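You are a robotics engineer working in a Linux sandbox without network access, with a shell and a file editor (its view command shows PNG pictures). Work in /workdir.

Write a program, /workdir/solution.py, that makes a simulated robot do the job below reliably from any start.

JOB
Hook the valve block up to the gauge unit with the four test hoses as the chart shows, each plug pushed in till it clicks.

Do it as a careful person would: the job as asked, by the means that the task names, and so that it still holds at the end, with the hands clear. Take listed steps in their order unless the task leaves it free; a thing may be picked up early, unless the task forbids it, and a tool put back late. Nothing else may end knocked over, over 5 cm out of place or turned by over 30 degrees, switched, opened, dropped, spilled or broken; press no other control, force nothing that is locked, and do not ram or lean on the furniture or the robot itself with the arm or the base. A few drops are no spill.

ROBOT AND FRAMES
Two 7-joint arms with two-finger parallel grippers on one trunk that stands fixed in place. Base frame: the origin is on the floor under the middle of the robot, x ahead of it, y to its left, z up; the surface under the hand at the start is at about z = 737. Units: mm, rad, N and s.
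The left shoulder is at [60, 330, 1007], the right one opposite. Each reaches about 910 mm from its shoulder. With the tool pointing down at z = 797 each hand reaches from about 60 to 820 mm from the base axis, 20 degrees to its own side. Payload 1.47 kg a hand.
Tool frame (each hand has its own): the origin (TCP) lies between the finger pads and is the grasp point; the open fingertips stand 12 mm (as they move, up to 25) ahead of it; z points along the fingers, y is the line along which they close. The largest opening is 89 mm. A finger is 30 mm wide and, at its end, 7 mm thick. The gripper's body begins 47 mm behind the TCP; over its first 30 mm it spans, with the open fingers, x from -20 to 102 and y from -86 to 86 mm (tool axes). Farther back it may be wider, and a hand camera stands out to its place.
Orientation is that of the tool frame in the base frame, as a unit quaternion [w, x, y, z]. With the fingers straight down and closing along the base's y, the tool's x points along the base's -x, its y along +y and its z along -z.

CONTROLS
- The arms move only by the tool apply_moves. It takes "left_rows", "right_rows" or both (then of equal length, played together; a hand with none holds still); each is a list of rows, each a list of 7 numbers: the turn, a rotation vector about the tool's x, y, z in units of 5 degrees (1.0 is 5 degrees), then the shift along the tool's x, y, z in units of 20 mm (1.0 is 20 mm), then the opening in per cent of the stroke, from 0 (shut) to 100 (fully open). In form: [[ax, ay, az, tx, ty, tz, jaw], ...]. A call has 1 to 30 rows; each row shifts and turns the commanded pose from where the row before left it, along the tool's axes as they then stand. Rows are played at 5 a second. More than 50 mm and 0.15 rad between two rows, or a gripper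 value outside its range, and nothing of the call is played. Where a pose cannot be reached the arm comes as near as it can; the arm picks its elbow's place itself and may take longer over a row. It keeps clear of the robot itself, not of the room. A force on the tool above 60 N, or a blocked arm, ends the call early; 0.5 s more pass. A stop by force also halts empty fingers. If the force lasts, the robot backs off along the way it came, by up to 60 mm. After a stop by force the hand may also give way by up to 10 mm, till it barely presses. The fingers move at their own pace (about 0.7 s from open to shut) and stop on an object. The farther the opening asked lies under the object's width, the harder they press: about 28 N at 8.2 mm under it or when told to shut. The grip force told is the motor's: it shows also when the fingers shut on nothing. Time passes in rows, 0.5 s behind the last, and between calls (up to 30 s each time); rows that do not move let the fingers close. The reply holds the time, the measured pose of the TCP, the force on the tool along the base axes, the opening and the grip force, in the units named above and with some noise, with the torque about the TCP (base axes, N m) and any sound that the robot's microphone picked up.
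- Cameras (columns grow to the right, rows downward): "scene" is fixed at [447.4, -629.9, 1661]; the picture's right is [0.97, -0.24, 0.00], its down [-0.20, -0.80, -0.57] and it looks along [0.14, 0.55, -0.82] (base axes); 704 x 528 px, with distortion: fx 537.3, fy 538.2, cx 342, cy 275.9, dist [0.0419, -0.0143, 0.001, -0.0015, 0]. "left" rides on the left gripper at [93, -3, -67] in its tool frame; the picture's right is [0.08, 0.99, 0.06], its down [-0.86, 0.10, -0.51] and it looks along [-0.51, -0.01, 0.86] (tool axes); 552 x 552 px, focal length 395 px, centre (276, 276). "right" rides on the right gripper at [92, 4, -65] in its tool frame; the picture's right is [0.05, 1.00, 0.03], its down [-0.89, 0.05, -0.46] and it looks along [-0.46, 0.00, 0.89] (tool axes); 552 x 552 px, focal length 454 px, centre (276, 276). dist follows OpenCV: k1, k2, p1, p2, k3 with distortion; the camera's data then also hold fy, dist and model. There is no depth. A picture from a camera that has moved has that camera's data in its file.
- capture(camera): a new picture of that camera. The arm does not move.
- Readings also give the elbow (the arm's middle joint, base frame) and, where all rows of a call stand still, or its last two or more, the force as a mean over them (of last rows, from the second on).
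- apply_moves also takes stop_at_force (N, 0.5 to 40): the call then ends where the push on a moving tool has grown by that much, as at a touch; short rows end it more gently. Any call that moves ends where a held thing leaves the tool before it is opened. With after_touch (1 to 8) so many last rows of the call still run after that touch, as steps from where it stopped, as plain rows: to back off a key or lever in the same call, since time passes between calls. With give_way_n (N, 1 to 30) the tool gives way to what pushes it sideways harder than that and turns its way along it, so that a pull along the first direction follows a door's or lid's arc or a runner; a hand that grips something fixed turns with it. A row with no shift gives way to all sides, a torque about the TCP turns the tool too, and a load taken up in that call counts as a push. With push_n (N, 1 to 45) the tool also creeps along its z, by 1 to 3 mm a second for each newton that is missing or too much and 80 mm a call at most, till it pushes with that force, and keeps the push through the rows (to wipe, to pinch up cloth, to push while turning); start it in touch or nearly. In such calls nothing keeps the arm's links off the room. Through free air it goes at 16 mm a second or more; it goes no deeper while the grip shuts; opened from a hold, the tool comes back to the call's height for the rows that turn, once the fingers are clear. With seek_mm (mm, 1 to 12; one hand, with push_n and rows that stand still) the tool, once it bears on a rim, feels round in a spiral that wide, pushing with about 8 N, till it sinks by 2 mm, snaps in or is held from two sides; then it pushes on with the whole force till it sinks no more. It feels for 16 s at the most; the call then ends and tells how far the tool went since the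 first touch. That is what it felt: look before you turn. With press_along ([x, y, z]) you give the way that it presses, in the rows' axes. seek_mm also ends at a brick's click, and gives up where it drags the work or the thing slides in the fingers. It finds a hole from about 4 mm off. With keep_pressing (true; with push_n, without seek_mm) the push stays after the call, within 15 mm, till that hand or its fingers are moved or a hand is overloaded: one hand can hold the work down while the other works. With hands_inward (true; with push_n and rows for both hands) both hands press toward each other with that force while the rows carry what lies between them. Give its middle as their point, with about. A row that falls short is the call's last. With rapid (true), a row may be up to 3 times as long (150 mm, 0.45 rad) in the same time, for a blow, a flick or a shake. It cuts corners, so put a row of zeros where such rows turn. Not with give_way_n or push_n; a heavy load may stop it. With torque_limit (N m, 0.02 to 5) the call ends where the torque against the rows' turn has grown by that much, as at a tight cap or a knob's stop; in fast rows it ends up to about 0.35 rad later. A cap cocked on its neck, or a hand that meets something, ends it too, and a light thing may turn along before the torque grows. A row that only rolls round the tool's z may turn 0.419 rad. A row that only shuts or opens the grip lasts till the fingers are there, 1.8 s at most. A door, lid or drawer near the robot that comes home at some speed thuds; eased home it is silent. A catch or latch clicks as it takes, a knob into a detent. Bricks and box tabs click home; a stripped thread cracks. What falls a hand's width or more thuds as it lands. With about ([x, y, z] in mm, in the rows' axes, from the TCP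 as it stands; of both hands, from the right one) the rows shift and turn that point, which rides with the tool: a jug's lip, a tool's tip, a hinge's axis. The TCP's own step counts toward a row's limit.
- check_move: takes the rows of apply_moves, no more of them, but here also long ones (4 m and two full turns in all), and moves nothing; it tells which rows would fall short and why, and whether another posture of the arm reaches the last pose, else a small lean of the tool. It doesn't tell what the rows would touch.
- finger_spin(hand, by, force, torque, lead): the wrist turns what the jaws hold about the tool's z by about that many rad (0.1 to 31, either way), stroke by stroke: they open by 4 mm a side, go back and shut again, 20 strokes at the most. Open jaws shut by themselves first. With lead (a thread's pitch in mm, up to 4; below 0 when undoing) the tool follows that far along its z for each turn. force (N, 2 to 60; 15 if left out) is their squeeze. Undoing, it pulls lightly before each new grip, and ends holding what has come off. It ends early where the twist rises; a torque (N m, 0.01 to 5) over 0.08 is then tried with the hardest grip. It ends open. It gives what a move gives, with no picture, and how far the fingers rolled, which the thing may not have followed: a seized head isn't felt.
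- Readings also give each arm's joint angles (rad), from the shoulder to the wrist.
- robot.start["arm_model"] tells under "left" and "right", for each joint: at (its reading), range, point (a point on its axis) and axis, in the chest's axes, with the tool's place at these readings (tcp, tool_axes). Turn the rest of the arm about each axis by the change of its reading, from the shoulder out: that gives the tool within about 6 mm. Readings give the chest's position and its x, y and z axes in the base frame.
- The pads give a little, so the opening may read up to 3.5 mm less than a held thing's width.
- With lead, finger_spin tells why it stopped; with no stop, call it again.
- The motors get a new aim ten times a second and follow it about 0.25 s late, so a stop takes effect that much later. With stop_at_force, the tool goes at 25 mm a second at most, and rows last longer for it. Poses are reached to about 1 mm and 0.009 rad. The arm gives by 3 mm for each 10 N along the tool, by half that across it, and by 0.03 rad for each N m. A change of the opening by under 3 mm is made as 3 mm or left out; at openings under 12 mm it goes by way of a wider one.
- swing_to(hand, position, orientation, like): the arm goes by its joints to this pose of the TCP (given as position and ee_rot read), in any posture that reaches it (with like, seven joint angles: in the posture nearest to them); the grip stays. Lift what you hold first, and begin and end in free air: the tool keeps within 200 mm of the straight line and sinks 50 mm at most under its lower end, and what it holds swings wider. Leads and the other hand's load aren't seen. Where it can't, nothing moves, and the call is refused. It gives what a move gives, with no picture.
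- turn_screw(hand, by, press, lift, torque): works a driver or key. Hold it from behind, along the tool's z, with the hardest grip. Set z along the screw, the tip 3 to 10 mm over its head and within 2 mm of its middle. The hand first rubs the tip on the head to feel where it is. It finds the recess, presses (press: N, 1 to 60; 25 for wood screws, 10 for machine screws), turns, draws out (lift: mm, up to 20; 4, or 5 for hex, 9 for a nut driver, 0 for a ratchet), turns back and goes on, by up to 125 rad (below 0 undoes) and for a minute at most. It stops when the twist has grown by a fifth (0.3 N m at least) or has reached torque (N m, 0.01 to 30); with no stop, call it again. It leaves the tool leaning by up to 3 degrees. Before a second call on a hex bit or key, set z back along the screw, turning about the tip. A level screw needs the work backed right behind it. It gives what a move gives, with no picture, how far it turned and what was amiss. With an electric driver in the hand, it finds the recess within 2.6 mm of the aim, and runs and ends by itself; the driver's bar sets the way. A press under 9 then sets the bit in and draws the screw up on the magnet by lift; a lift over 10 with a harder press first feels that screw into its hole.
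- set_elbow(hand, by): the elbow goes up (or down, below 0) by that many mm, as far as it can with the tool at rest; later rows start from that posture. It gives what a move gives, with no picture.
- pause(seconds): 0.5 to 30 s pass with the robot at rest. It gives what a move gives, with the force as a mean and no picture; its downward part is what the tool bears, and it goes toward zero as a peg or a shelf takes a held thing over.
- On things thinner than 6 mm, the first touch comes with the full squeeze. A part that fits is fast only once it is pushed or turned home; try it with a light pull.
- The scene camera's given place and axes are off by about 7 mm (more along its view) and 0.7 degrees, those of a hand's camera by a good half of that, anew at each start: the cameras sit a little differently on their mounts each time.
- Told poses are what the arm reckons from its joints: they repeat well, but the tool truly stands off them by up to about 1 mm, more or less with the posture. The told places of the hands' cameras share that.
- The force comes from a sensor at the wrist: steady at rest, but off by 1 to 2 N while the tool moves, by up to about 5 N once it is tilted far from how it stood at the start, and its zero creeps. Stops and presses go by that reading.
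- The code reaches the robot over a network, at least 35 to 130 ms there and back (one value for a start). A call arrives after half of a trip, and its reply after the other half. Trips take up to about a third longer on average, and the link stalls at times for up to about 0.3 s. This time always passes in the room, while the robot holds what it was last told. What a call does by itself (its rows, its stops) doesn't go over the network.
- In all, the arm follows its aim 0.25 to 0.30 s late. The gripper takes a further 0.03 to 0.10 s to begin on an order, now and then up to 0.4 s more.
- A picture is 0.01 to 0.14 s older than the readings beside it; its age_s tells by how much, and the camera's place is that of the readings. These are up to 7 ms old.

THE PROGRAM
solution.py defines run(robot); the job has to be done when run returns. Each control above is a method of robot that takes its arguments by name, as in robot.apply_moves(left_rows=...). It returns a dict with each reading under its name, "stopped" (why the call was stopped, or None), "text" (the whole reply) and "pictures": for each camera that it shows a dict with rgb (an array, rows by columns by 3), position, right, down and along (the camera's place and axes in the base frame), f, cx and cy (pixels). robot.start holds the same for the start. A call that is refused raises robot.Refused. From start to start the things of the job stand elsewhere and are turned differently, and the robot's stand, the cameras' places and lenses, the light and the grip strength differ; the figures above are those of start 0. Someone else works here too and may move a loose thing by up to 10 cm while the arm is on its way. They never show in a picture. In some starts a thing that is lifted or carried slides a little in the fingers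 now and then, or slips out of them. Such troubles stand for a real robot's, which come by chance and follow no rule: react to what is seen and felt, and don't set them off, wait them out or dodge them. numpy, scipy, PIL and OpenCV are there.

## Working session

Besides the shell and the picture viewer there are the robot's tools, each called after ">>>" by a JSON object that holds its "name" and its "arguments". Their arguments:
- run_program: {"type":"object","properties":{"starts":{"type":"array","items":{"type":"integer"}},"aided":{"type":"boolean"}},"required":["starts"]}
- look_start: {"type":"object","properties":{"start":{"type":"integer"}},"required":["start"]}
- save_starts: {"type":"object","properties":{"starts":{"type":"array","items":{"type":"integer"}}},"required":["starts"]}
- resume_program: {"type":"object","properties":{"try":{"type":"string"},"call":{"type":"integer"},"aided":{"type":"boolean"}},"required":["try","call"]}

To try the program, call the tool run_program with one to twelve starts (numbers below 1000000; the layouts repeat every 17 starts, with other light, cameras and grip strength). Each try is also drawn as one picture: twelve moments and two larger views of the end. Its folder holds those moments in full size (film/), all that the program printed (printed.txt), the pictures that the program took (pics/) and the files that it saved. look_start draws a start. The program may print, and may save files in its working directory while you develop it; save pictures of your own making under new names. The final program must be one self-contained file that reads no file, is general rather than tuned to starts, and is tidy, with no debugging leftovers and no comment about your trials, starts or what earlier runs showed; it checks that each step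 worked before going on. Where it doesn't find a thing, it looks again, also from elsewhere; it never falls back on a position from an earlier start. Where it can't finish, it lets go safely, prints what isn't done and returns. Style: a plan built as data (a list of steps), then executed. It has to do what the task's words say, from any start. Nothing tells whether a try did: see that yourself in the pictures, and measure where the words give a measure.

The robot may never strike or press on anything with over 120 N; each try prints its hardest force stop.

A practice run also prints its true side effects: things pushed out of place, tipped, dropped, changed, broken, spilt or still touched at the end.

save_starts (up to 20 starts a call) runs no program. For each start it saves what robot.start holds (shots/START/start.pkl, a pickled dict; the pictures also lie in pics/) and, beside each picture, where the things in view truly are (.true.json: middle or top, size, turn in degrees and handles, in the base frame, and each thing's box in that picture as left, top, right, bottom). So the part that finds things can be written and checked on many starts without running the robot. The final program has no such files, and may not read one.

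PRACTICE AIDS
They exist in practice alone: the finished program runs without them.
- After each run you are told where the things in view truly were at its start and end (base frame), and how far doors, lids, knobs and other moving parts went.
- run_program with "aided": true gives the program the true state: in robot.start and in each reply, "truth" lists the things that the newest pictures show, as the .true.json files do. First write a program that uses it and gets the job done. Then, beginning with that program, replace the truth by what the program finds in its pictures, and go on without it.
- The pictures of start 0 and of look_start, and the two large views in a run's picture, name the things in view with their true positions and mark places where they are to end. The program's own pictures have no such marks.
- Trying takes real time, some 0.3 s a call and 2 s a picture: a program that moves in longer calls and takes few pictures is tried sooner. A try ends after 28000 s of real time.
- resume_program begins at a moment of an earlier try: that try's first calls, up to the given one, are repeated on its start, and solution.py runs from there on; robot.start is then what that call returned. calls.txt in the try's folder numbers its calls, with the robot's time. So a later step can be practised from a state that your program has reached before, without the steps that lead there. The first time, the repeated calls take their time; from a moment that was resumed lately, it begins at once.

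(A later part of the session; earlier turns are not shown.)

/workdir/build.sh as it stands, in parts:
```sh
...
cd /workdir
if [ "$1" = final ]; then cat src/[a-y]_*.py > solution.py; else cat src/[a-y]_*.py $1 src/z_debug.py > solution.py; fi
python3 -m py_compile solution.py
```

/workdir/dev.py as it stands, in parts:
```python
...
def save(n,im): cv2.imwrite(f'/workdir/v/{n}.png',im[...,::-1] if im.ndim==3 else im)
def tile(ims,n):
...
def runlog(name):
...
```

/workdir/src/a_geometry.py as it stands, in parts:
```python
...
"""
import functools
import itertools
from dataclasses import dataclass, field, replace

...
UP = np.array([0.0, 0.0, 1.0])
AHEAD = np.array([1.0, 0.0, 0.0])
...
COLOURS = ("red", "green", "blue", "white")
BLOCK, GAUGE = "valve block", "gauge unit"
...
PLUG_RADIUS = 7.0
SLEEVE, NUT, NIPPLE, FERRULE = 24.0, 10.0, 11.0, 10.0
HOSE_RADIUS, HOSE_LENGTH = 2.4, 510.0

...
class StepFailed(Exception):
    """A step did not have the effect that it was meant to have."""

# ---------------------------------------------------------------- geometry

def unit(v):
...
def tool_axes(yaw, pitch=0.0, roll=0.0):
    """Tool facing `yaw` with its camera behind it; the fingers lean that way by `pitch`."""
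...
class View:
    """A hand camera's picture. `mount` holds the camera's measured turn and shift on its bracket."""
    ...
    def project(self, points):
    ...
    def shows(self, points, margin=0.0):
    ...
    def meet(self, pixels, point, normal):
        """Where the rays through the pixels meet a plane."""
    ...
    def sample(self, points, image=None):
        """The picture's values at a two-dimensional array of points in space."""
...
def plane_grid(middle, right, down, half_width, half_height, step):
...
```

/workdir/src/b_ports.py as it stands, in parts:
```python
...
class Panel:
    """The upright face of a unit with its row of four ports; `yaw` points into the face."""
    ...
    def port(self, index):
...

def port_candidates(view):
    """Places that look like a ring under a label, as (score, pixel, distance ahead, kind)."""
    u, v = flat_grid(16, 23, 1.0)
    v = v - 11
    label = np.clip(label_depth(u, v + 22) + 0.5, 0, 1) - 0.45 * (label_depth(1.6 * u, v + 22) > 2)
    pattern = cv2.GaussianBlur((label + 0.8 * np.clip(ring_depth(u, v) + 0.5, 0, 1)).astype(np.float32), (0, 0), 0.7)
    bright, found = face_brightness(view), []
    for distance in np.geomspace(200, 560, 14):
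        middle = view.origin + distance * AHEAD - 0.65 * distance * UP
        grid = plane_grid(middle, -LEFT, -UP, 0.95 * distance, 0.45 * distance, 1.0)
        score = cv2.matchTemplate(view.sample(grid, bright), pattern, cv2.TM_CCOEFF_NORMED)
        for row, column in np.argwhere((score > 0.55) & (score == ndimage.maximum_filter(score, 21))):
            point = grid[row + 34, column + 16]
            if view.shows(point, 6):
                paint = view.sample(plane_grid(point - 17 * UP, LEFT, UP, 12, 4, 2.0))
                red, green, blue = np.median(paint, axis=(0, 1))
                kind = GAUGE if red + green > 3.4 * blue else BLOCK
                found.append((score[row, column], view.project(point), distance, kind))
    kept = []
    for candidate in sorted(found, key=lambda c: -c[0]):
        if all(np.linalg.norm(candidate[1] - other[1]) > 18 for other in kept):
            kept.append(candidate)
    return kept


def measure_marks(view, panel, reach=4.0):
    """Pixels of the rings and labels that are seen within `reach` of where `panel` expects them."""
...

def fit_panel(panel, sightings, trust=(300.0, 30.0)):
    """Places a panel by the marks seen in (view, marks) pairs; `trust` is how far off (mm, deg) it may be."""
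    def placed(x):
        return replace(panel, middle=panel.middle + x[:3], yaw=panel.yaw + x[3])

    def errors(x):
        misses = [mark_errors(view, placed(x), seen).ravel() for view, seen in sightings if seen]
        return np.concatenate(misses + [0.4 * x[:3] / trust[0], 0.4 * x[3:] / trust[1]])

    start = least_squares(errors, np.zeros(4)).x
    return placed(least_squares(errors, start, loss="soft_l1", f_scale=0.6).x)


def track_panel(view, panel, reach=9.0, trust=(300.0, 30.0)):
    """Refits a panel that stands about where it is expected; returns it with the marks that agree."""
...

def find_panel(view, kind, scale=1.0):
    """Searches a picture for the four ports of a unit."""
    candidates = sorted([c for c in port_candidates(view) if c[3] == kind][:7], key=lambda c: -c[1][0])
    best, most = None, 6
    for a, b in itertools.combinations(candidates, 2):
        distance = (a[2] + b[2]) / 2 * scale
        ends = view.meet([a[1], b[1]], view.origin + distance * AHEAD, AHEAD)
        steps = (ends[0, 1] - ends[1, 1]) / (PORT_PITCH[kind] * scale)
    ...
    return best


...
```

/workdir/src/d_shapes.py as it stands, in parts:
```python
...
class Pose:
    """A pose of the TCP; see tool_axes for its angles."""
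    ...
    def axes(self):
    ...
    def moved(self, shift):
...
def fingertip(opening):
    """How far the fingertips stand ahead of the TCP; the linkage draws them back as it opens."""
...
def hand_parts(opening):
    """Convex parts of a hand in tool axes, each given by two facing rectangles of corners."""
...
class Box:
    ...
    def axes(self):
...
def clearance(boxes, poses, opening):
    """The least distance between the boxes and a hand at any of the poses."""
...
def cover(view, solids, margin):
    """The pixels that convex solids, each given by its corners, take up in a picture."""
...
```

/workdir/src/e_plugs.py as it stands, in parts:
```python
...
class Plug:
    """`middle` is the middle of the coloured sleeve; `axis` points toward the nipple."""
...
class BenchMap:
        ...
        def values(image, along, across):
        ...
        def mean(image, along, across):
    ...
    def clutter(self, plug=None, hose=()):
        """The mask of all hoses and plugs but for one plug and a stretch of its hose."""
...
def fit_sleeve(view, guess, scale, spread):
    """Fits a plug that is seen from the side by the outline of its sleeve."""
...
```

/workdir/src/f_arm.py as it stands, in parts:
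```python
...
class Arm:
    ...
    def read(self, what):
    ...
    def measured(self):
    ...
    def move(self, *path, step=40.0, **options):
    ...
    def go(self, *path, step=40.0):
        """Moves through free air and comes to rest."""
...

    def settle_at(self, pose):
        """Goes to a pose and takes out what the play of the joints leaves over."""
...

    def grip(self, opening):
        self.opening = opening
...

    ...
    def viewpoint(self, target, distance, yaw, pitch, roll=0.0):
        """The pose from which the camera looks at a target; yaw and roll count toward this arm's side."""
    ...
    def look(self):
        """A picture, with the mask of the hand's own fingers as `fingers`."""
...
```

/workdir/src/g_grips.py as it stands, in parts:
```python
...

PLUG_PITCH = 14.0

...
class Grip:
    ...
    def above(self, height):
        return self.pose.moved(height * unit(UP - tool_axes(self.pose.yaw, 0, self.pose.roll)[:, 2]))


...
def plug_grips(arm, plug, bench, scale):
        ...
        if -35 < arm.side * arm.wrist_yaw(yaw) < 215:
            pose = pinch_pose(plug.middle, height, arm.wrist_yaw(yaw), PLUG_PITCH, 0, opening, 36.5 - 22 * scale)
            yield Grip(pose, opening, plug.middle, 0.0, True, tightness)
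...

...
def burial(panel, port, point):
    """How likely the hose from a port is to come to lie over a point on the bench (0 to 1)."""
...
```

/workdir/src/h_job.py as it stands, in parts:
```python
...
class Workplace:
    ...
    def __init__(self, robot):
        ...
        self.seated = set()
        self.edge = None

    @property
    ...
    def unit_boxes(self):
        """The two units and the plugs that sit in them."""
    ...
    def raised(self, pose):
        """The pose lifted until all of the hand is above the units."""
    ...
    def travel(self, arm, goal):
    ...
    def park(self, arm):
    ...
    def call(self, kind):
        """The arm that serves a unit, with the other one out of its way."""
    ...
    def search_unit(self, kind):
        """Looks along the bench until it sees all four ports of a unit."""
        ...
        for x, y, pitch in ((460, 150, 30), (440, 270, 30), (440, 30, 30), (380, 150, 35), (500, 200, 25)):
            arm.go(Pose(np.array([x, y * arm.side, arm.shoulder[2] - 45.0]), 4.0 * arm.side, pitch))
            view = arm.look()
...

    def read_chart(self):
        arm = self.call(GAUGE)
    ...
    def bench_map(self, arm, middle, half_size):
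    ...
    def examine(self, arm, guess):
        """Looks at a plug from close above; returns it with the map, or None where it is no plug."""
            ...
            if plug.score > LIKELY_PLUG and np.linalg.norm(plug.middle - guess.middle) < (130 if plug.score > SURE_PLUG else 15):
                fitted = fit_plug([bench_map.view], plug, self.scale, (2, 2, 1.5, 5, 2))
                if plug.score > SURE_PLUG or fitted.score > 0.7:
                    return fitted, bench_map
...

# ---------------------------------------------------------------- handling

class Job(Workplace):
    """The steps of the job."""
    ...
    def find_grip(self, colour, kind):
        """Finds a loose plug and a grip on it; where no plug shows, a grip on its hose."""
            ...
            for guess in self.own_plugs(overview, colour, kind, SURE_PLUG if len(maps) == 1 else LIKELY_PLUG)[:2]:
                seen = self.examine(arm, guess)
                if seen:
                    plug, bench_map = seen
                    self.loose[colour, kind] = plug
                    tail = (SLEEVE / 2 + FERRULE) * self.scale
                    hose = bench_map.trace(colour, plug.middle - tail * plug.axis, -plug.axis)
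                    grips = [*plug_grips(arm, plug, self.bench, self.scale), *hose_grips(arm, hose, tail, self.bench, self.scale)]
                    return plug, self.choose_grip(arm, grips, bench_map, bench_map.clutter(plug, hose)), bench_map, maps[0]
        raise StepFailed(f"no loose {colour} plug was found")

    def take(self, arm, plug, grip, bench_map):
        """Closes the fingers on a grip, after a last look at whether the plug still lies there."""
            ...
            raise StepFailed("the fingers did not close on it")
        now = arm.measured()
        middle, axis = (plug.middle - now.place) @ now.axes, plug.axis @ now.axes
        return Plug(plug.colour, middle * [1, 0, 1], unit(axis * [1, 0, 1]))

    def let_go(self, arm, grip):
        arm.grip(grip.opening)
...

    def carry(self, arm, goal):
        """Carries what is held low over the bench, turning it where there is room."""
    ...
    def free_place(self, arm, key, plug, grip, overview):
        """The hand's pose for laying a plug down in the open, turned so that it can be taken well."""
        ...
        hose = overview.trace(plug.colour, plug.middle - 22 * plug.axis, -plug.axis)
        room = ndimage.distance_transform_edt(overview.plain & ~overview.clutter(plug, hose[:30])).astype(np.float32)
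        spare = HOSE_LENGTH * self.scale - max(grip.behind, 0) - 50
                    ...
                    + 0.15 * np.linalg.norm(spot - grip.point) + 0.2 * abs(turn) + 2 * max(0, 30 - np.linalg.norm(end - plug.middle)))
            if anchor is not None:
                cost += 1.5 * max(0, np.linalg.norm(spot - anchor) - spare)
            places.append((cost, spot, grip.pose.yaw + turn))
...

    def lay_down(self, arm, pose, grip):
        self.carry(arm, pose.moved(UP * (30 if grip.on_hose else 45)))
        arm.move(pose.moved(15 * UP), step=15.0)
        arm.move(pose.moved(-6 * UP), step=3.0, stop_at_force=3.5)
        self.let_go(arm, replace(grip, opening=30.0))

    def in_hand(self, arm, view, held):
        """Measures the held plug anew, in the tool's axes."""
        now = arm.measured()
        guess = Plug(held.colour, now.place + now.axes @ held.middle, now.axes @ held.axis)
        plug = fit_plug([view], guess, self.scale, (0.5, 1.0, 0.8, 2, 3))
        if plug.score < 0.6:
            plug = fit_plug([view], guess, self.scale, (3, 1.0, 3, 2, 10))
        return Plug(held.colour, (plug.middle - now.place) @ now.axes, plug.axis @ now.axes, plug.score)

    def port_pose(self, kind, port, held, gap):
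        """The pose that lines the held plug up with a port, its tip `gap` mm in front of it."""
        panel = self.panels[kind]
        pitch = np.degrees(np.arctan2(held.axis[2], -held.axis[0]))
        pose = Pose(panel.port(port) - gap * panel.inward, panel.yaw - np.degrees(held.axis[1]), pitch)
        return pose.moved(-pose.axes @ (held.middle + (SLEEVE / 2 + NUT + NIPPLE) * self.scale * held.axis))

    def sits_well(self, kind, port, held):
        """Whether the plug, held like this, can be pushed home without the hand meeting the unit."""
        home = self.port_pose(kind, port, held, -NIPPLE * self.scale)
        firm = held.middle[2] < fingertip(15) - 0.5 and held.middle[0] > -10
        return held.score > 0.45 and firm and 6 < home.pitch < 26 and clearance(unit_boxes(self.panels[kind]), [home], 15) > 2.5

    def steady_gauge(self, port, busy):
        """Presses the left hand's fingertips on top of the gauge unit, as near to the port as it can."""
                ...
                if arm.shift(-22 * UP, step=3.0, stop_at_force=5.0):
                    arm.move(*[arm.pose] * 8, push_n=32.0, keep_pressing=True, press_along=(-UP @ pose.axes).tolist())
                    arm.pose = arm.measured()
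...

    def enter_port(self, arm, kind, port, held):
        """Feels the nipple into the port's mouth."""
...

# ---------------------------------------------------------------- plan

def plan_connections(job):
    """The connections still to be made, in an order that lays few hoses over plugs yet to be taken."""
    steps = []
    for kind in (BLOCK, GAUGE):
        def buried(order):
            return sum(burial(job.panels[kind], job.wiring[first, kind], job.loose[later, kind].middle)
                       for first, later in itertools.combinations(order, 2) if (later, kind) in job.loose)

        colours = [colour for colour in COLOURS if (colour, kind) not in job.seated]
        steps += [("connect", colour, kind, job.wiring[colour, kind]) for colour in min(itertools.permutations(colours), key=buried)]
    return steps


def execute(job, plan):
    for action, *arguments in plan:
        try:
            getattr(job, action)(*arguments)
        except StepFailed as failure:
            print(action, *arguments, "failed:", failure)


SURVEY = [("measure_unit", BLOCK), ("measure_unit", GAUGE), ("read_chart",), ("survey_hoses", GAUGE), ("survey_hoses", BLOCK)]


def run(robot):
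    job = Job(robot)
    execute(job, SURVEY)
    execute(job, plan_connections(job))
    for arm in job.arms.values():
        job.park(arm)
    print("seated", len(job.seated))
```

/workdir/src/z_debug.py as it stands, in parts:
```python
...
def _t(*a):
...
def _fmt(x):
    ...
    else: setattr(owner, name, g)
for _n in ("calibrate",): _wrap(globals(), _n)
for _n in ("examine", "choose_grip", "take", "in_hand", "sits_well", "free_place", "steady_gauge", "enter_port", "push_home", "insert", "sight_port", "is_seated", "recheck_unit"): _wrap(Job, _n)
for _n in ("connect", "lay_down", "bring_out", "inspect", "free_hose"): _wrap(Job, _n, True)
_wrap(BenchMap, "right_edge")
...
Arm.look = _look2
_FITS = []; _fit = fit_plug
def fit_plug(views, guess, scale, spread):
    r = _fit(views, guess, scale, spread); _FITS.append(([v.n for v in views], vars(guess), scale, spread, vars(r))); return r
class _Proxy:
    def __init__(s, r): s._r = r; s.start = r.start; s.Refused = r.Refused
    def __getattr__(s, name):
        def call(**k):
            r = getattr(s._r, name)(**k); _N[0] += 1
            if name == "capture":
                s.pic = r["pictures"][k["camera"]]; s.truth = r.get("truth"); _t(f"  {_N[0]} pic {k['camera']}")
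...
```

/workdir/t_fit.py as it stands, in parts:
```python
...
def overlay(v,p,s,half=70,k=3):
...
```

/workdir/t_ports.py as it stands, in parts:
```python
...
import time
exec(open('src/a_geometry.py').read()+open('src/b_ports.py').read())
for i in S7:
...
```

View /workdir/v/a.png

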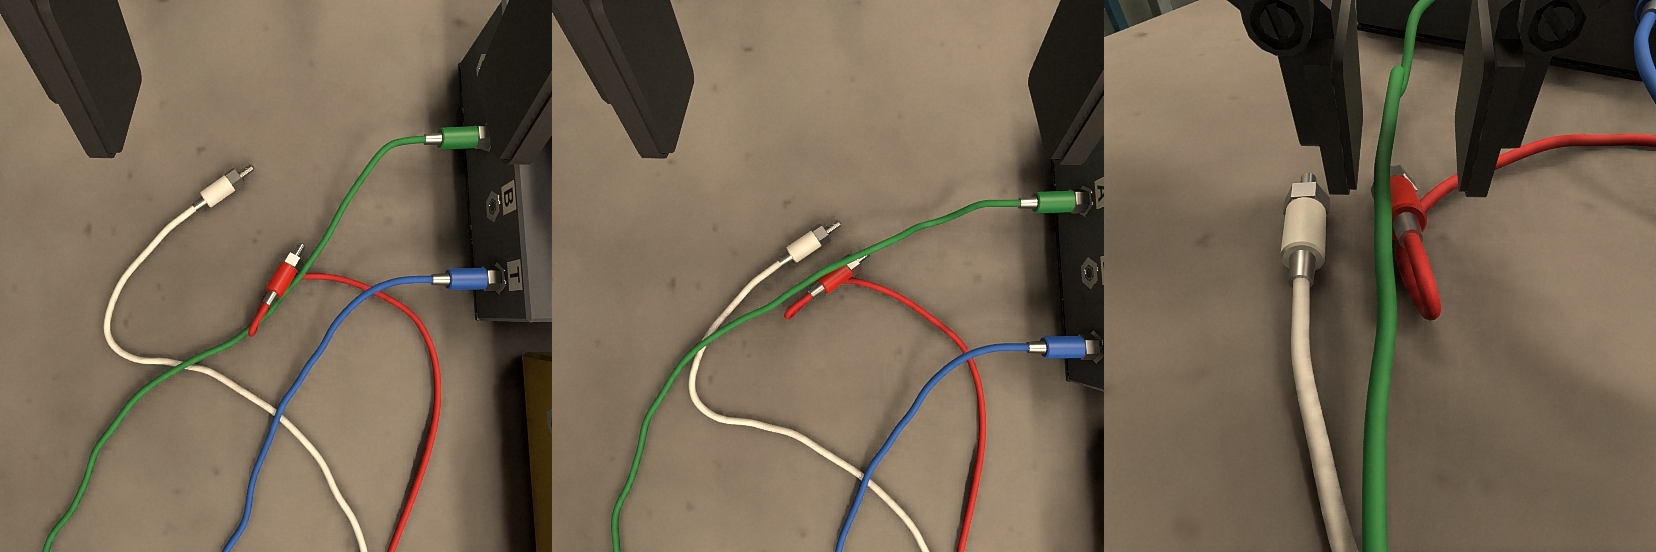

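```bash
cd /workdir
python3 - <<'EOF'
p='src/h_job.py'; s=open(p).read()
a=s.index('# ---------------------------------------------------------------- handling')
work=s[:a]; job=s[a:]
work=work.replace('''                fitted = fit_plug([bench_map.view], plug, self.scale, (2, 2, 1.5, 5, 2))
''','''                fitted = fit_sleeve(bench_map.view, plug, self.scale, (1.5, 1.5, 0.5, 4, 1))
''')
open('src/h_workplace.py','w').write(work)
def part(a,b): return job[job.index(a):job.index(b)]
new=part('# ------','    def take(').replace('class Job','''FIT_FORCE, MOST_FORCE = 11.0, 46.0
SIDEWAYS_GIVE, SAG = 0.27, 0.16


class Job''')+'''    def take(self, arm, plug, grip):
        """Closes the fingers on a grip and lifts; returns where the plug should sit in the tool's axes."""
        self.tried.append(grip)
        arm.opening = grip.opening
        arm.go(self.raised(grip.above(80)), grip.above(80), grip.above(22))
        arm.move(grip.above(-5), step=2.5, stop_at_force=4.0)
        short = arm.read("position")[2] - grip.pose.place[2]
        size = 2 * self.scale * (HOSE_RADIUS if grip.on_hose else PLUG_RADIUS)
        if short > 7 or not max(size - 3.5, 0.8) < arm.grip(0.0) < size + 3.5:
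            self.let_go(arm, grip.opening)
            raise StepFailed("the fingers did not close on it")
        now = arm.measured()
        arm.go(replace(grip, pose=arm.pose).above(30 if grip.on_hose else 70), step=20.0)
        middle, axis = (plug.middle - now.place) @ now.axes, plug.axis @ now.axes
        return Plug(plug.colour, middle * [1, 0, 1], unit(axis * [1, 0, 1]))

    def let_go(self, arm, opening):
        arm.grip(opening)
        arm.go(lifted(arm.pose, 80), step=25.0)

'''+part('    def carry(','    def lay_down(')+'''    def lay_down(self, arm, pose, grip):
        self.carry(arm, pose.moved(UP * (30 if grip.on_hose else 45)))
        arm.go(pose.moved(18 * UP))
        arm.move(pose.moved(-6 * UP), step=3.0, stop_at_force=4.0)
        self.let_go(arm, 30.0)

    def in_hand(self, arm, view, held):
        """Measures the held plug anew, in the tool's axes."""
        if arm.read("width") < PLUG_RADIUS * self.scale:
            raise StepFailed("the plug slipped out of the fingers")
        now = arm.measured()
        plug = fit_rims(view, carried(held, now), self.scale, (1.0, 1.0, 2.0, 1.0, 8.0))
        return Plug(held.colour, (plug.middle - now.place) @ now.axes, plug.axis @ now.axes, plug.score)

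    def port_pose(self, panel, port, held, gap):
        """The pose that lines the held plug up with a port, its tip `gap` mm in front of it."""
        pitch = np.degrees(np.arctan2(held.axis[2], -held.axis[0]))
        pose = Pose(panel.port(port) - gap * panel.inward, panel.yaw - np.degrees(held.axis[1]), pitch)
        return pose.moved(-pose.axes @ (held.middle + TIP * self.scale * held.axis))

    def sits_well(self, panel, port, held):
        """Whether the plug, held like this, can be pushed home without the hand meeting the unit."""
        home = self.port_pose(panel, port, held, -NIPPLE * self.scale)
        firm = held.middle[2] < fingertip(15) and held.middle[0] > -14
        return held.score > 0.5 and firm and 4 < home.pitch < 26 and clearance(unit_boxes(panel), [home], 15) > 2.5

'''+part('    def steady_gauge(','    def enter_port(').replace('''arm.move(*[arm.pose] * 8, push_n=32.0, keep_pressing=True, press_along=(-UP @ pose.axes).tolist())''','''braced = arm.pose.moved(-5 * panel.inward)
                    arm.move(*[braced] * 4, step=1.0, push_n=32.0, keep_pressing=True, press_along=(-UP @ pose.axes).tolist())''')+'''    def push(self, arm, inward, zero, start, reach):
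        """Pushes on in short steps and yields sideways, so that the plug doesn't jam.

        It ends at the click, `reach` mm past `start`, or where the force is too high for the depth.
        Returns whether it clicked and the depth, with the push taken off.
        """
        for _ in range(30):
            force = arm.read("force") - zero
            push, depth = -float(force @ inward), float((arm.read("position") - start) @ inward)
            clicked = any(sound in str(arm.reading.get("heard")) for sound in ("snap", "click"))
            if clicked or depth > reach or push > (FIT_FORCE if depth < 3.0 else MOST_FORCE):
                break
            arm.shift(2.8 * (inward + SAG * (push > 1.5) * UP) + SIDEWAYS_GIVE * (force + push * inward), step=10.0)
        arm.move(arm.measured())
        return clicked, depth

    def enter_port(self, arm, kind, port, held):
        """Aims the plug at the port by sight and pushes it in as far as the fingers' hold allows."""
        for right, up in ((0, 0), (0, 1.5), (0, -1.5), (1.5, 0), (-1.5, 0), (0, 3), (0, -3)):
            view = arm.look()
            held, panel = self.in_hand(arm, view, held), sighted(view, self.panels[kind])
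            if not self.sits_well(panel, port, held):
                break
            mouth = self.port_pose(panel, port, held, 0.0).moved(right * panel.rightward + (up + 0.3) * UP)
            arm.settle_at(mouth.moved(-9 * panel.inward), mouth.moved(-2.5 * panel.inward))
            clicked, depth = self.push(arm, panel.inward, arm.read("force"), mouth.place, NIPPLE * self.scale + 4)
            if clicked or depth > 3.0:
                return clicked, held
            arm.go(mouth.moved(-10 * panel.inward), mouth.moved(-12 * panel.inward + 15 * UP))
        return False, held

    def push_by_shoulder(self, arm, panel, port, plug):
        """Pushes a plug that is part way in from behind its sleeve, where the fingers can't slide on it."""
        holding, opening = arm.pose, 2 * HOSE_RADIUS * self.scale + 2.5
        behind = plug.middle - (SLEEVE / 2 * self.scale + 3) * panel.inward - 2 * UP
        shift = behind - holding.place - holding.axes @ [-15, 0, fingertip(opening)]
        arm.grip(21.0)
        arm.go(holding.moved(shift - (shift @ panel.rightward) * panel.rightward), step=15.0)
        zero = arm.read("force")
        arm.grip(opening)
        clicked, _ = self.push(arm, panel.inward, zero, arm.pose.place - 3 * panel.inward, NIPPLE * self.scale + 8)
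        if clicked:
            return True
        arm.shift(-3 * panel.inward)
        arm.grip(21.0)
        arm.go(self.port_pose(panel, port, held_by(plug, holding), -6.0), step=15.0)
        arm.grip(0.0)
        arm.shift(-30 * panel.inward, stop_at_force=14.0)
        return (arm.read("position") - holding.place) @ panel.inward > -15

    def insert(self, arm, kind, port, held):
        """Plugs in what is held. Returns False, with the plug still in hand, if it has to be taken anew."""
        self.carry(arm, self.port_pose(self.panels[kind], port, held, 35.0).moved(90 * UP))
        view = arm.look()
        held = self.in_hand(arm, view, held)
        if kind == GAUGE:
            self.follow_gauge(view)
        panel = self.panels[kind]
        if not self.sits_well(panel, port, held):
            return False
        ready = self.port_pose(panel, port, held, 12.0)
        arm.go(ready.moved(15 * UP - 15 * panel.inward), ready.moved(15 * UP), step=25.0)
        way_back = self.steady_gauge(port, [arm.pose, ready.moved(26 * panel.inward)]) if kind == GAUGE else []
        try:
            seated, held = self.enter_port(arm, kind, port, held)
            if not seated:
                plug = carried(self.in_hand(arm, arm.look(), held), arm.measured())
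                tip = plug.middle + TIP * self.scale * plug.axis
                if np.linalg.norm(tip - panel.port(port) - 8 * panel.inward) < 6.5:
                    seated = self.push_by_shoulder(arm, panel, port, plug)
                else:
                    arm.shift(-25 * panel.inward, step=4.0, stop_at_force=14.0)
            if seated:
                arm.grip(28.0)
                arm.go(arm.pose.moved(25 * UP - 8 * panel.inward), arm.pose.moved(70 * UP - 50 * panel.inward), step=25.0)
            return seated
        finally:
            if way_back:
                self.arms[BLOCK].move(*way_back)
                self.park(self.arms[BLOCK])

    def connect(self, colour, kind, port):
        """Brings one end of a hose to its port, laying it down first where it can't be taken well."""
        arm = self.arms[kind]
        for _ in range(4):
            plug, grip, overview = self.find_grip(colour, kind)
            held = self.take(arm, plug, grip)
            if grip.direct and self.insert(arm, kind, port, held):
                self.seated.add((colour, kind))
                return
            self.lay_down(arm, self.free_place(arm, (colour, kind), plug, grip, overview), grip)
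        raise StepFailed("the plug did not go in")

    def inspect(self, kind):
        """Looks whether the plugs that clicked into a unit still sit there."""
        arm, panel = self.call(kind), self.panels[kind]
        self.travel(arm, self.raised(arm.viewpoint(panel.middle - 30 * panel.inward, 330, 10, -12)))
        view = arm.look()
        for colour in COLOURS:
            place = panel.port(self.wiring[colour, kind]) - (TIP - NIPPLE) * self.scale * panel.inward
            if fit_sleeve(view, Plug(colour, place, panel.inward), self.scale, (2, 2, 0.5, 2, 1)).score < 0.4:
                self.seated.discard((colour, kind))

    def clear_hands(self):
        """Sets down what a hand still holds and brings both hands to their rests."""
        for arm in self.arms.values():
            if arm.opening == 0 and arm.read("width") > 1:
                arm.shift(UP * (self.bench + 22 - arm.pose.place[2]), step=5.0, stop_at_force=4.0)
            if arm.opening < 28:
                arm.grip(28.0)
            self.park(arm)


'''
new=new.replace("bench_map.clutter(plug, hose)), bench_map, maps[0]","bench_map.clutter(plug, hose)), maps[0]")
new=new.replace("hose[:30]","hose[:10]").replace('''            if anchor is not None:
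''','''            cost += 0.6 * max(0, (plug.middle - end) @ plug.axis - 20) * (not grip.on_hose)
            if anchor is not None:
''')
open('src/i_job.py','w').write(new)
open('src/j_plan.py','w').write('''# ---------------------------------------------------------------- plan

@dataclass
class Step:
    """A method of Job with its arguments. The plan ends where a vital step has failed at every try."""
    action: str
    arguments: tuple = ()
    tries: int = 2
    vital: bool = False


SURVEY = [Step("measure_unit", (BLOCK,), vital=True), Step("measure_unit", (GAUGE,), vital=True),
          Step("read_chart", vital=True), Step("survey_hoses", (GAUGE,)), Step("survey_hoses", (BLOCK,))]
INSPECTION = [Step("inspect", (GAUGE,)), Step("inspect", (BLOCK,)), Step("clear_hands")]
ROUNDS = 3


def plan_connections(job):
    """The connections still to be made, in an order that lays few hoses over plugs yet to be taken."""
    steps = []
    for kind in (BLOCK, GAUGE):
        def buried(order):
            return sum(burial(job.panels[kind], job.wiring[first, kind], job.loose[later, kind].middle)
                       for first, later in itertools.combinations(order, 2) if (later, kind) in job.loose)

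        colours = [colour for colour in COLOURS if (colour, kind) not in job.seated]
        steps += [Step("connect", (colour, kind, job.wiring[colour, kind]), tries=3)
                  for colour in min(itertools.permutations(colours), key=buried)]
    return steps


def execute(job, plan):
    """Carries out the steps in turn; returns False if a vital one could not be done."""
    troubles = (StepFailed, job.robot.Refused)
    for step in plan:
        for _ in range(step.tries):
            try:
                getattr(job, step.action)(*step.arguments)
                break
            except troubles as trouble:
                print(f"{step.action}{step.arguments}: {trouble}")
                with contextlib.suppress(*troubles):
                    job.clear_hands()
        else:
            if step.vital:
                return False
    return True


def run(robot):
    job = Job(robot)
    wanted = set(itertools.product(COLOURS, (BLOCK, GAUGE)))
    if execute(job, SURVEY):
        for _ in range(ROUNDS):
            if job.seated != wanted:
                execute(job, plan_connections(job) + INSPECTION)
    for colour, kind in sorted(wanted - job.seated):
        print(f"Not done: the {colour} hose is not plugged into the {kind}.")
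    if job.seated == wanted:
        print("All eight plugs have clicked into the ports that the chart shows.")
''')
import os; os.remove(p)

p='src/a_geometry.py'; s=open(p).read()
s=s.replace("import functools","import contextlib\nimport functools").replace("dataclass, field, replace","dataclass, replace").replace("HOSE_RADIUS, HOSE_LENGTH","TIP = SLEEVE / 2 + NUT + NIPPLE\nHOSE_RADIUS, HOSE_LENGTH",1)
open(p,'w').write(s)

p='src/b_ports.py'; s=open(p).read()
s=s.replace('''def find_panel(''','''def sighted(view, panel):
    """The panel nudged to where a close view shows it, which takes out what the arm's readings are off by."""
    return fit_panel(panel, [(view, measure_marks(view, panel, 3.0))], (0.6, 0.1))


def find_panel(''')
open(p,'w').write(s)

p='src/f_arm.py'; s=open(p).read()
a=s.index('    def settle_at'); b=s.index('    def grip')
s=s[:a]+'''    def settle_at(self, before, pose):
        """Comes up to a pose in a straight line and takes out the joints' play across that line."""
        self.go(before, pose, step=15.0)
        way, miss = unit(pose.place - before.place), pose.place - self.read("position")
        miss -= (miss @ way) * way
        if np.linalg.norm(miss) > 0.5:
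            self.shift(0.8 * miss)

'''+s[b:]
open(p,'w').write(s)

p='src/g_grips.py'; s=open(p).read()
s=s.replace("PLUG_PITCH = 14.0","PLUG_PITCH = 9.0").replace("36.5 - 22 * scale","31 - SLEEVE / 2 * scale")
s=s.replace('''        return self.pose.moved(height * unit(UP - tool_axes(self.pose.yaw, 0, self.pose.roll)[:, 2]))
''','''        return lifted(self.pose, height)


def lifted(pose, height):
    """A pose drawn up and, if the hand is rolled, a little toward the side that it leans to."""
    return pose.moved(height * unit(UP - tool_axes(pose.yaw, 0, pose.roll)[:, 2]))


def held_by(plug, pose):
    """A plug's pose in the tool's axes."""
    return replace(plug, middle=(plug.middle - pose.place) @ pose.axes, axis=plug.axis @ pose.axes)


def carried(held, pose):
    """A held plug's pose in the base frame."""
    return replace(held, middle=pose.place + pose.axes @ held.middle, axis=pose.axes @ held.axis)
''')
open(p,'w').write(s)

p='src/i_job.py'; s=open(p).read()
s=s.replace('''        now = arm.measured()
        arm.go(replace(grip, pose=arm.pose).above(30 if grip.on_hose else 70), step=20.0)
        middle, axis = (plug.middle - now.place) @ now.axes, plug.axis @ now.axes
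        return Plug(plug.colour, middle * [1, 0, 1], unit(axis * [1, 0, 1]))
''','''        held = held_by(plug, arm.measured())
        arm.go(lifted(arm.pose, 30 if grip.on_hose else 70), step=20.0)
        return Plug(plug.colour, held.middle * [1, 0, 1], unit(held.axis * [1, 0, 1]))
''').replace('''        plug = fit_rims(view, carried(held, now), self.scale, (1.0, 1.0, 2.0, 1.0, 8.0))
        return Plug(held.colour, (plug.middle - now.place) @ now.axes, plug.axis @ now.axes, plug.score)
''','''        return held_by(fit_rims(view, carried(held, now), self.scale, (1.0, 1.0, 2.0, 1.0, 8.0)), now)
''')
open(p,'w').write(s)

p='src/h_workplace.py'; s=open(p).read()
s=s.replace('''    def read_chart(self):''','''    def follow_gauge(self, view):
        """The gauge unit stands loose, so its place is checked anew; if it is gone, it is looked for."""
        panel, seen = track_panel(view, self.panels[GAUGE], 12.0, (3.0, 1.0))
        if len(seen) < 2:
            arm = self.arms[GAUGE]
            arm.go(self.raised(arm.pose.moved(-60 * AHEAD)))
            panel = self.search_unit(GAUGE)[1]
        self.panels[GAUGE] = replace(panel, middle=np.append(panel.middle[:2], self.panels[GAUGE].middle[2]))

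    def read_chart(self):''')
open(p,'w').write(s)

p='src/z_debug.py'; s=open(p).read()
a=s.index('_FITS = []'); b=s.index('class _Proxy')
s=s[:a]+'''_FITS = []
def _logfit(f):
    def g(view, guess, scale, spread):
        r = f(view, guess, scale, spread); _FITS.append((f.__name__, view.n, vars(guess), scale, spread, vars(r)))
        if spread[0] == 2: _t(f"[{_N[0]}] == seated?", _fmt(r), r.middle - guess.middle)
        return r
    return g
fit_rims = _logfit(fit_rims); fit_sleeve = _logfit(fit_sleeve)
'''+s[b:]
s=s.replace('("calibrate",)','("calibrate", "sighted")').replace('"push_home"','"push", "push_by_shoulder"')
open(p,'w').write(s)
EOF
cat build.sh; grep -n "middle\[2\]\|def placed" src/b_ports.py
```

```text
#!/bin/bash
cd /workdir
if [ "$1" = final ]; then cat src/[a-y]_*.py > solution.py; else cat src/[a-y]_*.py $1 src/z_debug.py > solution.py; fi
python3 -m py_compile solution.py
21:        return self.middle[2] - PORT_HEIGHT[self.kind] * self.scale
107:    def placed(x):
154:    def placed(x):
```

```bash
cd /workdir && python3 - <<'EOF'
p='src/b_ports.py'; s=open(p).read()
s=s.replace("trust=(300.0, 30.0)","trust=(300.0, 300.0, 30.0)").replace('''    """Places a panel by the marks seen in (view, marks) pairs; `trust` is how far off (mm, deg) it may be."""''','''    """Places a panel by (view, marks) pairs; `trust` is how far off it may be in place, height and yaw."""''')
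s=s.replace("[0.4 * x[:3] / trust[0], 0.4 * x[3:] / trust[1]]","[0.4 * x / [trust[0], *trust]]").replace("(0.6, 0.1))","(0.6, 0.6, 0.1))")
s=s.replace('''def port_candidates(view):''','''def is_yellow(rgb):
    return rgb[..., 0] + rgb[..., 1] > 3.4 * rgb[..., 2]


def port_candidates(view):''').replace('''                red, green, blue = np.median(paint, axis=(0, 1))
                kind = GAUGE if red + green > 3.4 * blue else BLOCK
''','''                kind = GAUGE if is_yellow(np.median(paint, axis=(0, 1))) else BLOCK
''')
open(p,'w').write(s)
p='src/h_workplace.py'; s=open(p).read()
a=s.index('    def follow_gauge'); b=s.index('    def read_chart')
s=s[:a]+'''    def follow_gauge(self, view):
        """The gauge unit stands loose, so its place is measured anew from its ports."""
        panel, seen = track_panel(view, self.panels[GAUGE], 14.0, (30.0, 0.1, 2.0))
        self.gauge_lost = len(seen) < 2
        if self.gauge_lost:
            raise StepFailed("the gauge unit's ports are not where they were")
        self.panels[GAUGE] = panel

    def watch_gauge(self, view):
        """Checks in a view from above that the gauge unit's yellow top is still where it was."""
        panel = self.panels[GAUGE]
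        top = plane_grid(panel.middle + panel.scale * (42 * panel.inward + 100 * UP),
                         panel.scale * panel.rightward, panel.scale * panel.inward, 144, 36, 4.0)
        shown = view.shows(top, 2) & (view.sample(top, view.fingers) < 0.01)
        if shown.sum() > 150 and is_yellow(view.sample(top))[shown].mean() < 0.8:
            self.gauge_lost = True

    def find_gauge(self):
        view, panel = self.search_unit(GAUGE)
        self.panels[GAUGE] = replace(self.panels[GAUGE], yaw=panel.yaw,
                                     middle=view.meet(view.project(panel.middle), self.panels[GAUGE].middle, UP))
        self.follow_gauge(view)

'''+s[b:]
s=s.replace('''        self.edge = None
''','''        self.edge, self.gauge_lost = None, False
''',1).replace('''        view = arm.look()
        hidden =''','''        view = arm.look()
        self.watch_gauge(view)
        hidden =''').replace('''            arm.go(Pose(np.array([x, y * arm.side, arm.shoulder[2] - 45.0]), 4.0 * arm.side, pitch))''','''            arm.go(Pose(np.array([x, y * arm.side, arm.shoulder[2] - 45.0]), 4.0 * arm.side, pitch))''')
open(p,'w').write(s)
p='src/i_job.py'; s=open(p).read()
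s=s.replace('''                seen = self.examine(arm, guess)
''','''                seen = self.examine(arm, guess)
                if self.gauge_lost:
                    self.find_gauge()
                    self.call(kind)
''')
open(p,'w').write(s)
EOF
cat > t_top.py <<'EOF'
from t_fit import *
D=runlog('009_start6'); panel=Panel(**D['panels'][GAUGE]); ims=[]
for e in D['log']:
    view=View(e['pic'],e['mount'])
    if view.axes[2,2]>-.9 or view.origin[2]<1000 or e['n']<30: continue
    top = plane_grid(panel.middle + panel.scale * (42 * panel.inward + 100 * UP), panel.scale * panel.rightward, panel.scale * panel.inward, 144, 36, 4.0)
    r=e['reading']; h=e['hand']; ax=Rotation.from_quat(np.roll(r[h+'_ee_rot'],-1)).as_matrix()
    f=cover(view,r[h+'_position']+hand_parts(r[h+'_width'])[:-2]@ax.T,6)
    shown = view.shows(top, 2)&(view.sample(top,f)<.01)
    if shown.sum()>150:
        print(e['n'],h[0],shown.sum(),round(is_yellow(view.sample(top))[shown].mean(),2),end=' | '); ims.append((shown.sum(),view.rgb))
ims.sort(key=lambda x:-x[0]); save('a',tile([i[1] for i in ims[:2]],2))
EOF
python3 t_top.py; sed -i 's/"recheck_unit"/"follow_gauge"/; s/"bring_out"/"find_gauge", "bring_out"/' src/z_debug.py; ./build.sh
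```

```text
32 r 770 1.0 | 515 r 746 1.0 | 517 r 362 1.0 | 532 r 732 1.0 | 551 r 771 1.0 | 570 r 755 1.0 | 589 r 772 1.0 | 632 r 740 1.0 | 667 r 721 1.0 | 686 r 773 1.0 | 705 r 727 1.0 | 724 r 736 1.0 | 743 r 711 1.0 | 762 r 749 1.0 | 781 r 707 1.0 | 800 r 719 1.0 | 
```

```bash
cd /workdir && sed -i 's/\[shown\].mean() < 0.8:/[shown].mean() < 0.85:/' src/h_workplace.py && ./build.sh
```

```text
(no output)
```

>>> {"name": "run_program", "arguments": {"starts": [6,2,7], "aided": true}}

```text
start 6: the program ran to its end; ended at 773 s after 542 calls; force stops 0; side effects: none; picture: runs/013_start6/film.png
truly, at the start (base frame, mm): red gauge hose middle [629.0, 4.0, 746.0]; red hose plug middle [654.0, 276.0, 750.0], turned 84.0 degrees; red hose plug middle [598.0, -268.0, 750.0], turned 83.0 degrees; green gauge hose middle [405.0, 65.0, 746.0]; green hose plug middle [422.0, 328.0, 750.0], turned 111.0 degrees; green hose plug middle [369.0, -202.0, 750.0], turned 97.0 degrees; white gauge hose middle [603.0, 62.0, 747.0]; white hose plug middle [558.0, 324.0, 750.0], turned 115.0 degrees; white hose plug middle [661.0, -195.0, 750.0], turned -64.0 degrees; blue gauge hose middle [536.0, 15.0, 746.0]; blue hose plug middle [528.0, 276.0, 750.0], turned 94.0 degrees; blue hose plug middle [487.0, -233.0, 750.0], turned 133.0 degrees; gauge unit middle [771.0, -79.0, 810.0], turned -87.0 degrees; bag sealer time dial middle [637.0, -515.0, 936.0], turned to 120.0 degrees (shut 0.0, open 120.0)
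truly, at the end (base frame, mm): red gauge hose middle [572.0, 61.0, 763.0]; red hose plug middle [677.0, 241.0, 783.0], turned 96.0 degrees; green gauge hose middle [527.0, 45.0, 759.0]; green hose plug middle [679.0, 196.0, 782.0], turned -58.0 degrees; white gauge hose middle [576.0, 43.0, 759.0]; white hose plug middle [680.0, 151.0, 782.0], turned -70.0 degrees; white hose plug middle [653.0, -7.0, 782.0], turned -106.0 degrees; blue gauge hose middle [541.0, -36.0, 763.0]; blue hose plug middle [684.0, 106.0, 783.0], turned -84.0 degrees; blue hose plug middle [596.0, -201.0, 782.0], turned 89.0 degrees; bag sealer time dial middle [637.0, -515.0, 936.0], turned to 120.0 degrees (shut 0.0, open 120.0); gauge unit middle [674.0, -118.0, 810.0], turned -106.0 degrees
truly, parts that move: bag sealer time dial turns from 0 (shut) to 120 (open) degrees: 120 at the start, 120 to 120 on the way, 120 at the end
connect('blue', 'gauge unit', 3): the right hand fell short of its aim (None)
connect('blue', 'gauge unit', 3): the gauge unit was not found
connect('blue', 'gauge unit', 3): the gauge unit was not found
connect('red', 'gauge unit', 1): no loose red plug was found
connect('red', 'gauge unit', 1): no loose red plug was found
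connect('red', 'gauge unit', 1): no loose red plug was found
connect('blue', 'gauge unit', 3): the gauge unit was not found
connect('blue', 'gauge unit', 3): the gauge unit was not found
connect('blue', 'gauge unit', 3): the gauge unit was not found
connect('green', 'gauge unit', 2): the gauge unit was not found
connect('green', 'gauge unit', 2): the gauge unit was not found
connect('green', 'gauge unit', 2): the gauge unit was not found
Not done: the blue hose is not plugged into the gauge unit.
Not done: the green hose is not plugged into the gauge unit.
Not done: the red hose is not plugged into the gauge unit.
Not done: the white hose is not plugged into the gauge unit.
real 1248s cpu 62s

start 2: the program ran to its end; ended at 803 s after 535 calls; force stops 0; side effects: none; picture: runs/013_start2/film.png
truly, at the start (base frame, mm): red gauge hose middle [580.0, -56.0, 749.0]; red hose plug middle [561.0, 210.0, 752.0], turned 81.0 degrees; red hose plug middle [564.0, -316.0, 752.0], turned 120.0 degrees; green gauge hose middle [459.0, -18.0, 750.0]; green hose plug middle [422.0, 242.0, 752.0], turned 144.0 degrees; green hose plug middle [511.0, -279.0, 753.0], turned 40.0 degrees; white gauge hose middle [617.0, -10.0, 749.0]; white hose plug middle [676.0, 211.0, 753.0], turned 152.0 degrees; white hose plug middle [654.0, -270.0, 752.0], turned 83.0 degrees; blue gauge hose middle [480.0, 16.0, 750.0]; blue hose plug middle [545.0, 276.0, 752.0], turned 64.0 degrees; blue hose plug middle [419.0, -242.0, 752.0], turned 51.0 degrees
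truly, at the end (base frame, mm): red gauge hose middle [578.0, 31.0, 760.0]; red hose plug middle [680.0, 209.0, 786.0], turned -58.0 degrees; red hose plug middle [708.0, -115.0, 786.0], turned 123.0 degrees; green gauge hose middle [596.0, -27.0, 763.0]; green hose plug middle [683.0, 163.0, 786.0], turned -82.0 degrees; green hose plug middle [729.0, -180.0, 786.0], turned 102.0 degrees; white gauge hose middle [577.0, 13.0, 758.0]; white hose plug middle [685.0, 118.0, 786.0], turned -49.0 degrees; white hose plug middle [686.0, -50.0, 786.0], turned 139.0 degrees; blue gauge hose middle [592.0, -114.0, 757.0]; blue hose plug middle [688.0, 72.0, 786.0], turned -75.0 degrees; blue hose plug middle [714.0, -290.0, 753.0], turned -85.0 degrees; bag sealer time dial middle [651.0, -548.0, 939.0], turned to 120.0 degrees (shut 0.0, open 120.0)
truly, parts that move: bag sealer time dial turns from 0 (shut) to 120 (open) degrees: 120 at the start, 120 to 120 on the way, 120 at the end; bag sealer arm turns from -24 (shut) to 0 (open) degrees: -24 at the start, -24 to -24 on the way, -24 at the end
connect('green', 'valve block', 1): the plug slipped out of the fingers
connect('green', 'valve block', 1): the left hand fell short of its aim (stopped in row 8 (left hand): the held thing left the tool; the commanded pose is now the measured one)
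connect('red', 'gauge unit', 1): the plug slipped out of the fingers
connect('blue', 'gauge unit', 3): the gauge unit's ports are not where they were
connect('blue', 'gauge unit', 3): the gauge unit was not found
connect('blue', 'gauge unit', 3): the gauge unit was not found
connect('blue', 'gauge unit', 3): the gauge unit was not found
connect('blue', 'gauge unit', 3): the gauge unit was not found
connect('blue', 'gauge unit', 3): the gauge unit was not found
connect('blue', 'gauge unit', 3): the gauge unit was not found
connect('blue', 'gauge unit', 3): the gauge unit was not found
connect('blue', 'gauge unit', 3): the gauge unit was not found
Not done: the blue hose is not plugged into the gauge unit.
real 1317s cpu 53s

start 7: the program ran to its end; ended at 1625 s after 1068 calls; force stops 0; side effects: none; picture: runs/013_start7/film.png
truly, at the start (base frame, mm): red gauge hose middle [533.0, 67.0, 735.0]; red hose plug middle [526.0, 334.0, 740.0], turned 84.0 degrees; red hose plug middle [637.0, -175.0, 740.0], turned 67.0 degrees; green gauge hose middle [364.0, 35.0, 735.0]; green hose plug middle [326.0, 308.0, 740.0], turned 85.0 degrees; green hose plug middle [415.0, -237.0, 740.0], turned 101.0 degrees; white gauge hose middle [637.0, -59.0, 735.0]; white hose plug middle [615.0, 210.0, 740.0], turned 73.0 degrees; white hose plug middle [675.0, -326.0, 740.0], turned 123.0 degrees; blue gauge hose middle [516.0, -61.0, 735.0]; blue hose plug middle [441.0, 206.0, 740.0], turned 106.0 degrees; blue hose plug middle [596.0, -326.0, 740.0], turned 106.0 degrees
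truly, at the end (base frame, mm): red gauge hose middle [605.0, 20.0, 750.0]; red hose plug middle [674.0, 239.0, 776.0], turned 63.0 degrees; red hose plug middle [680.0, -164.0, 776.0], turned -141.0 degrees; green gauge hose middle [605.0, -27.0, 758.0]; green hose plug middle [678.0, 188.0, 776.0], turned -34.0 degrees; green hose plug middle [697.0, -230.0, 741.0], turned -84.0 degrees; white gauge hose middle [599.0, -44.0, 751.0]; white hose plug middle [681.0, 138.0, 776.0], turned 52.0 degrees; white hose plug middle [646.0, -97.0, 776.0], turned -154.0 degrees; blue gauge hose middle [635.0, -128.0, 751.0]; blue hose plug middle [686.0, 87.0, 776.0], turned 31.0 degrees; blue hose plug middle [746.0, -301.0, 776.0], turned 122.0 degrees; bag sealer time dial middle [662.0, -525.0, 925.0], turned to 60.0 degrees (shut 0.0, open 120.0); gauge unit middle [749.0, -172.0, 808.0], turned -63.0 degrees
truly, parts that move: bag sealer time dial turns from 0 (shut) to 120 (open) degrees: 60 at the start, 60 to 60 on the way, 60 at the end; bag sealer arm turns from -24 (shut) to 0 (open) degrees: -24 at the start, -24 to -24 on the way, -24 at the end
connect('green', 'gauge unit', 2): the plug did not go in
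connect('green', 'gauge unit', 2): the plug did not go in
connect('green', 'gauge unit', 2): the plug did not go in
connect('blue', 'gauge unit', 3): the right hand fell short of its aim (None)
connect('blue', 'gauge unit', 3): the right hand fell short of its aim (None)
connect('blue', 'gauge unit', 3): the right hand fell short of its aim (None)
connect('green', 'gauge unit', 2): the gauge unit's ports are not where they were
connect('green', 'gauge unit', 2): the gauge unit was not found
connect('green', 'gauge unit', 2): the gauge unit was not found
connect('red', 'gauge unit', 1): the gauge unit was not found
connect('red', 'gauge unit', 1): the gauge unit was not found
connect('red', 'gauge unit', 1): the gauge unit was not found
connect('white', 'gauge unit', 0): the gauge unit was not found
connect('white', 'gauge unit', 0): the gauge unit was not found
connect('white', 'gauge unit', 0): the gauge unit was not found
connect('green', 'gauge unit', 2): the gauge unit was not found
connect('green', 'gauge unit', 2): the gauge unit was not found
connect('green', 'gauge unit', 2): the gauge unit was not found
connect('blue', 'gauge unit', 3): the gauge unit was not found
connect('blue', 'gauge unit', 3): the gauge unit was not found
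connect('blue', 'gauge unit', 3): the gauge unit was not found
Not done: the blue hose is not plugged into the gauge unit.
Not done: the green hose is not plugged into the gauge unit.
Not done: the red hose is not plugged into the gauge unit.
Not done: the white hose is not plugged into the gauge unit.
real 2968s cpu 102s
```

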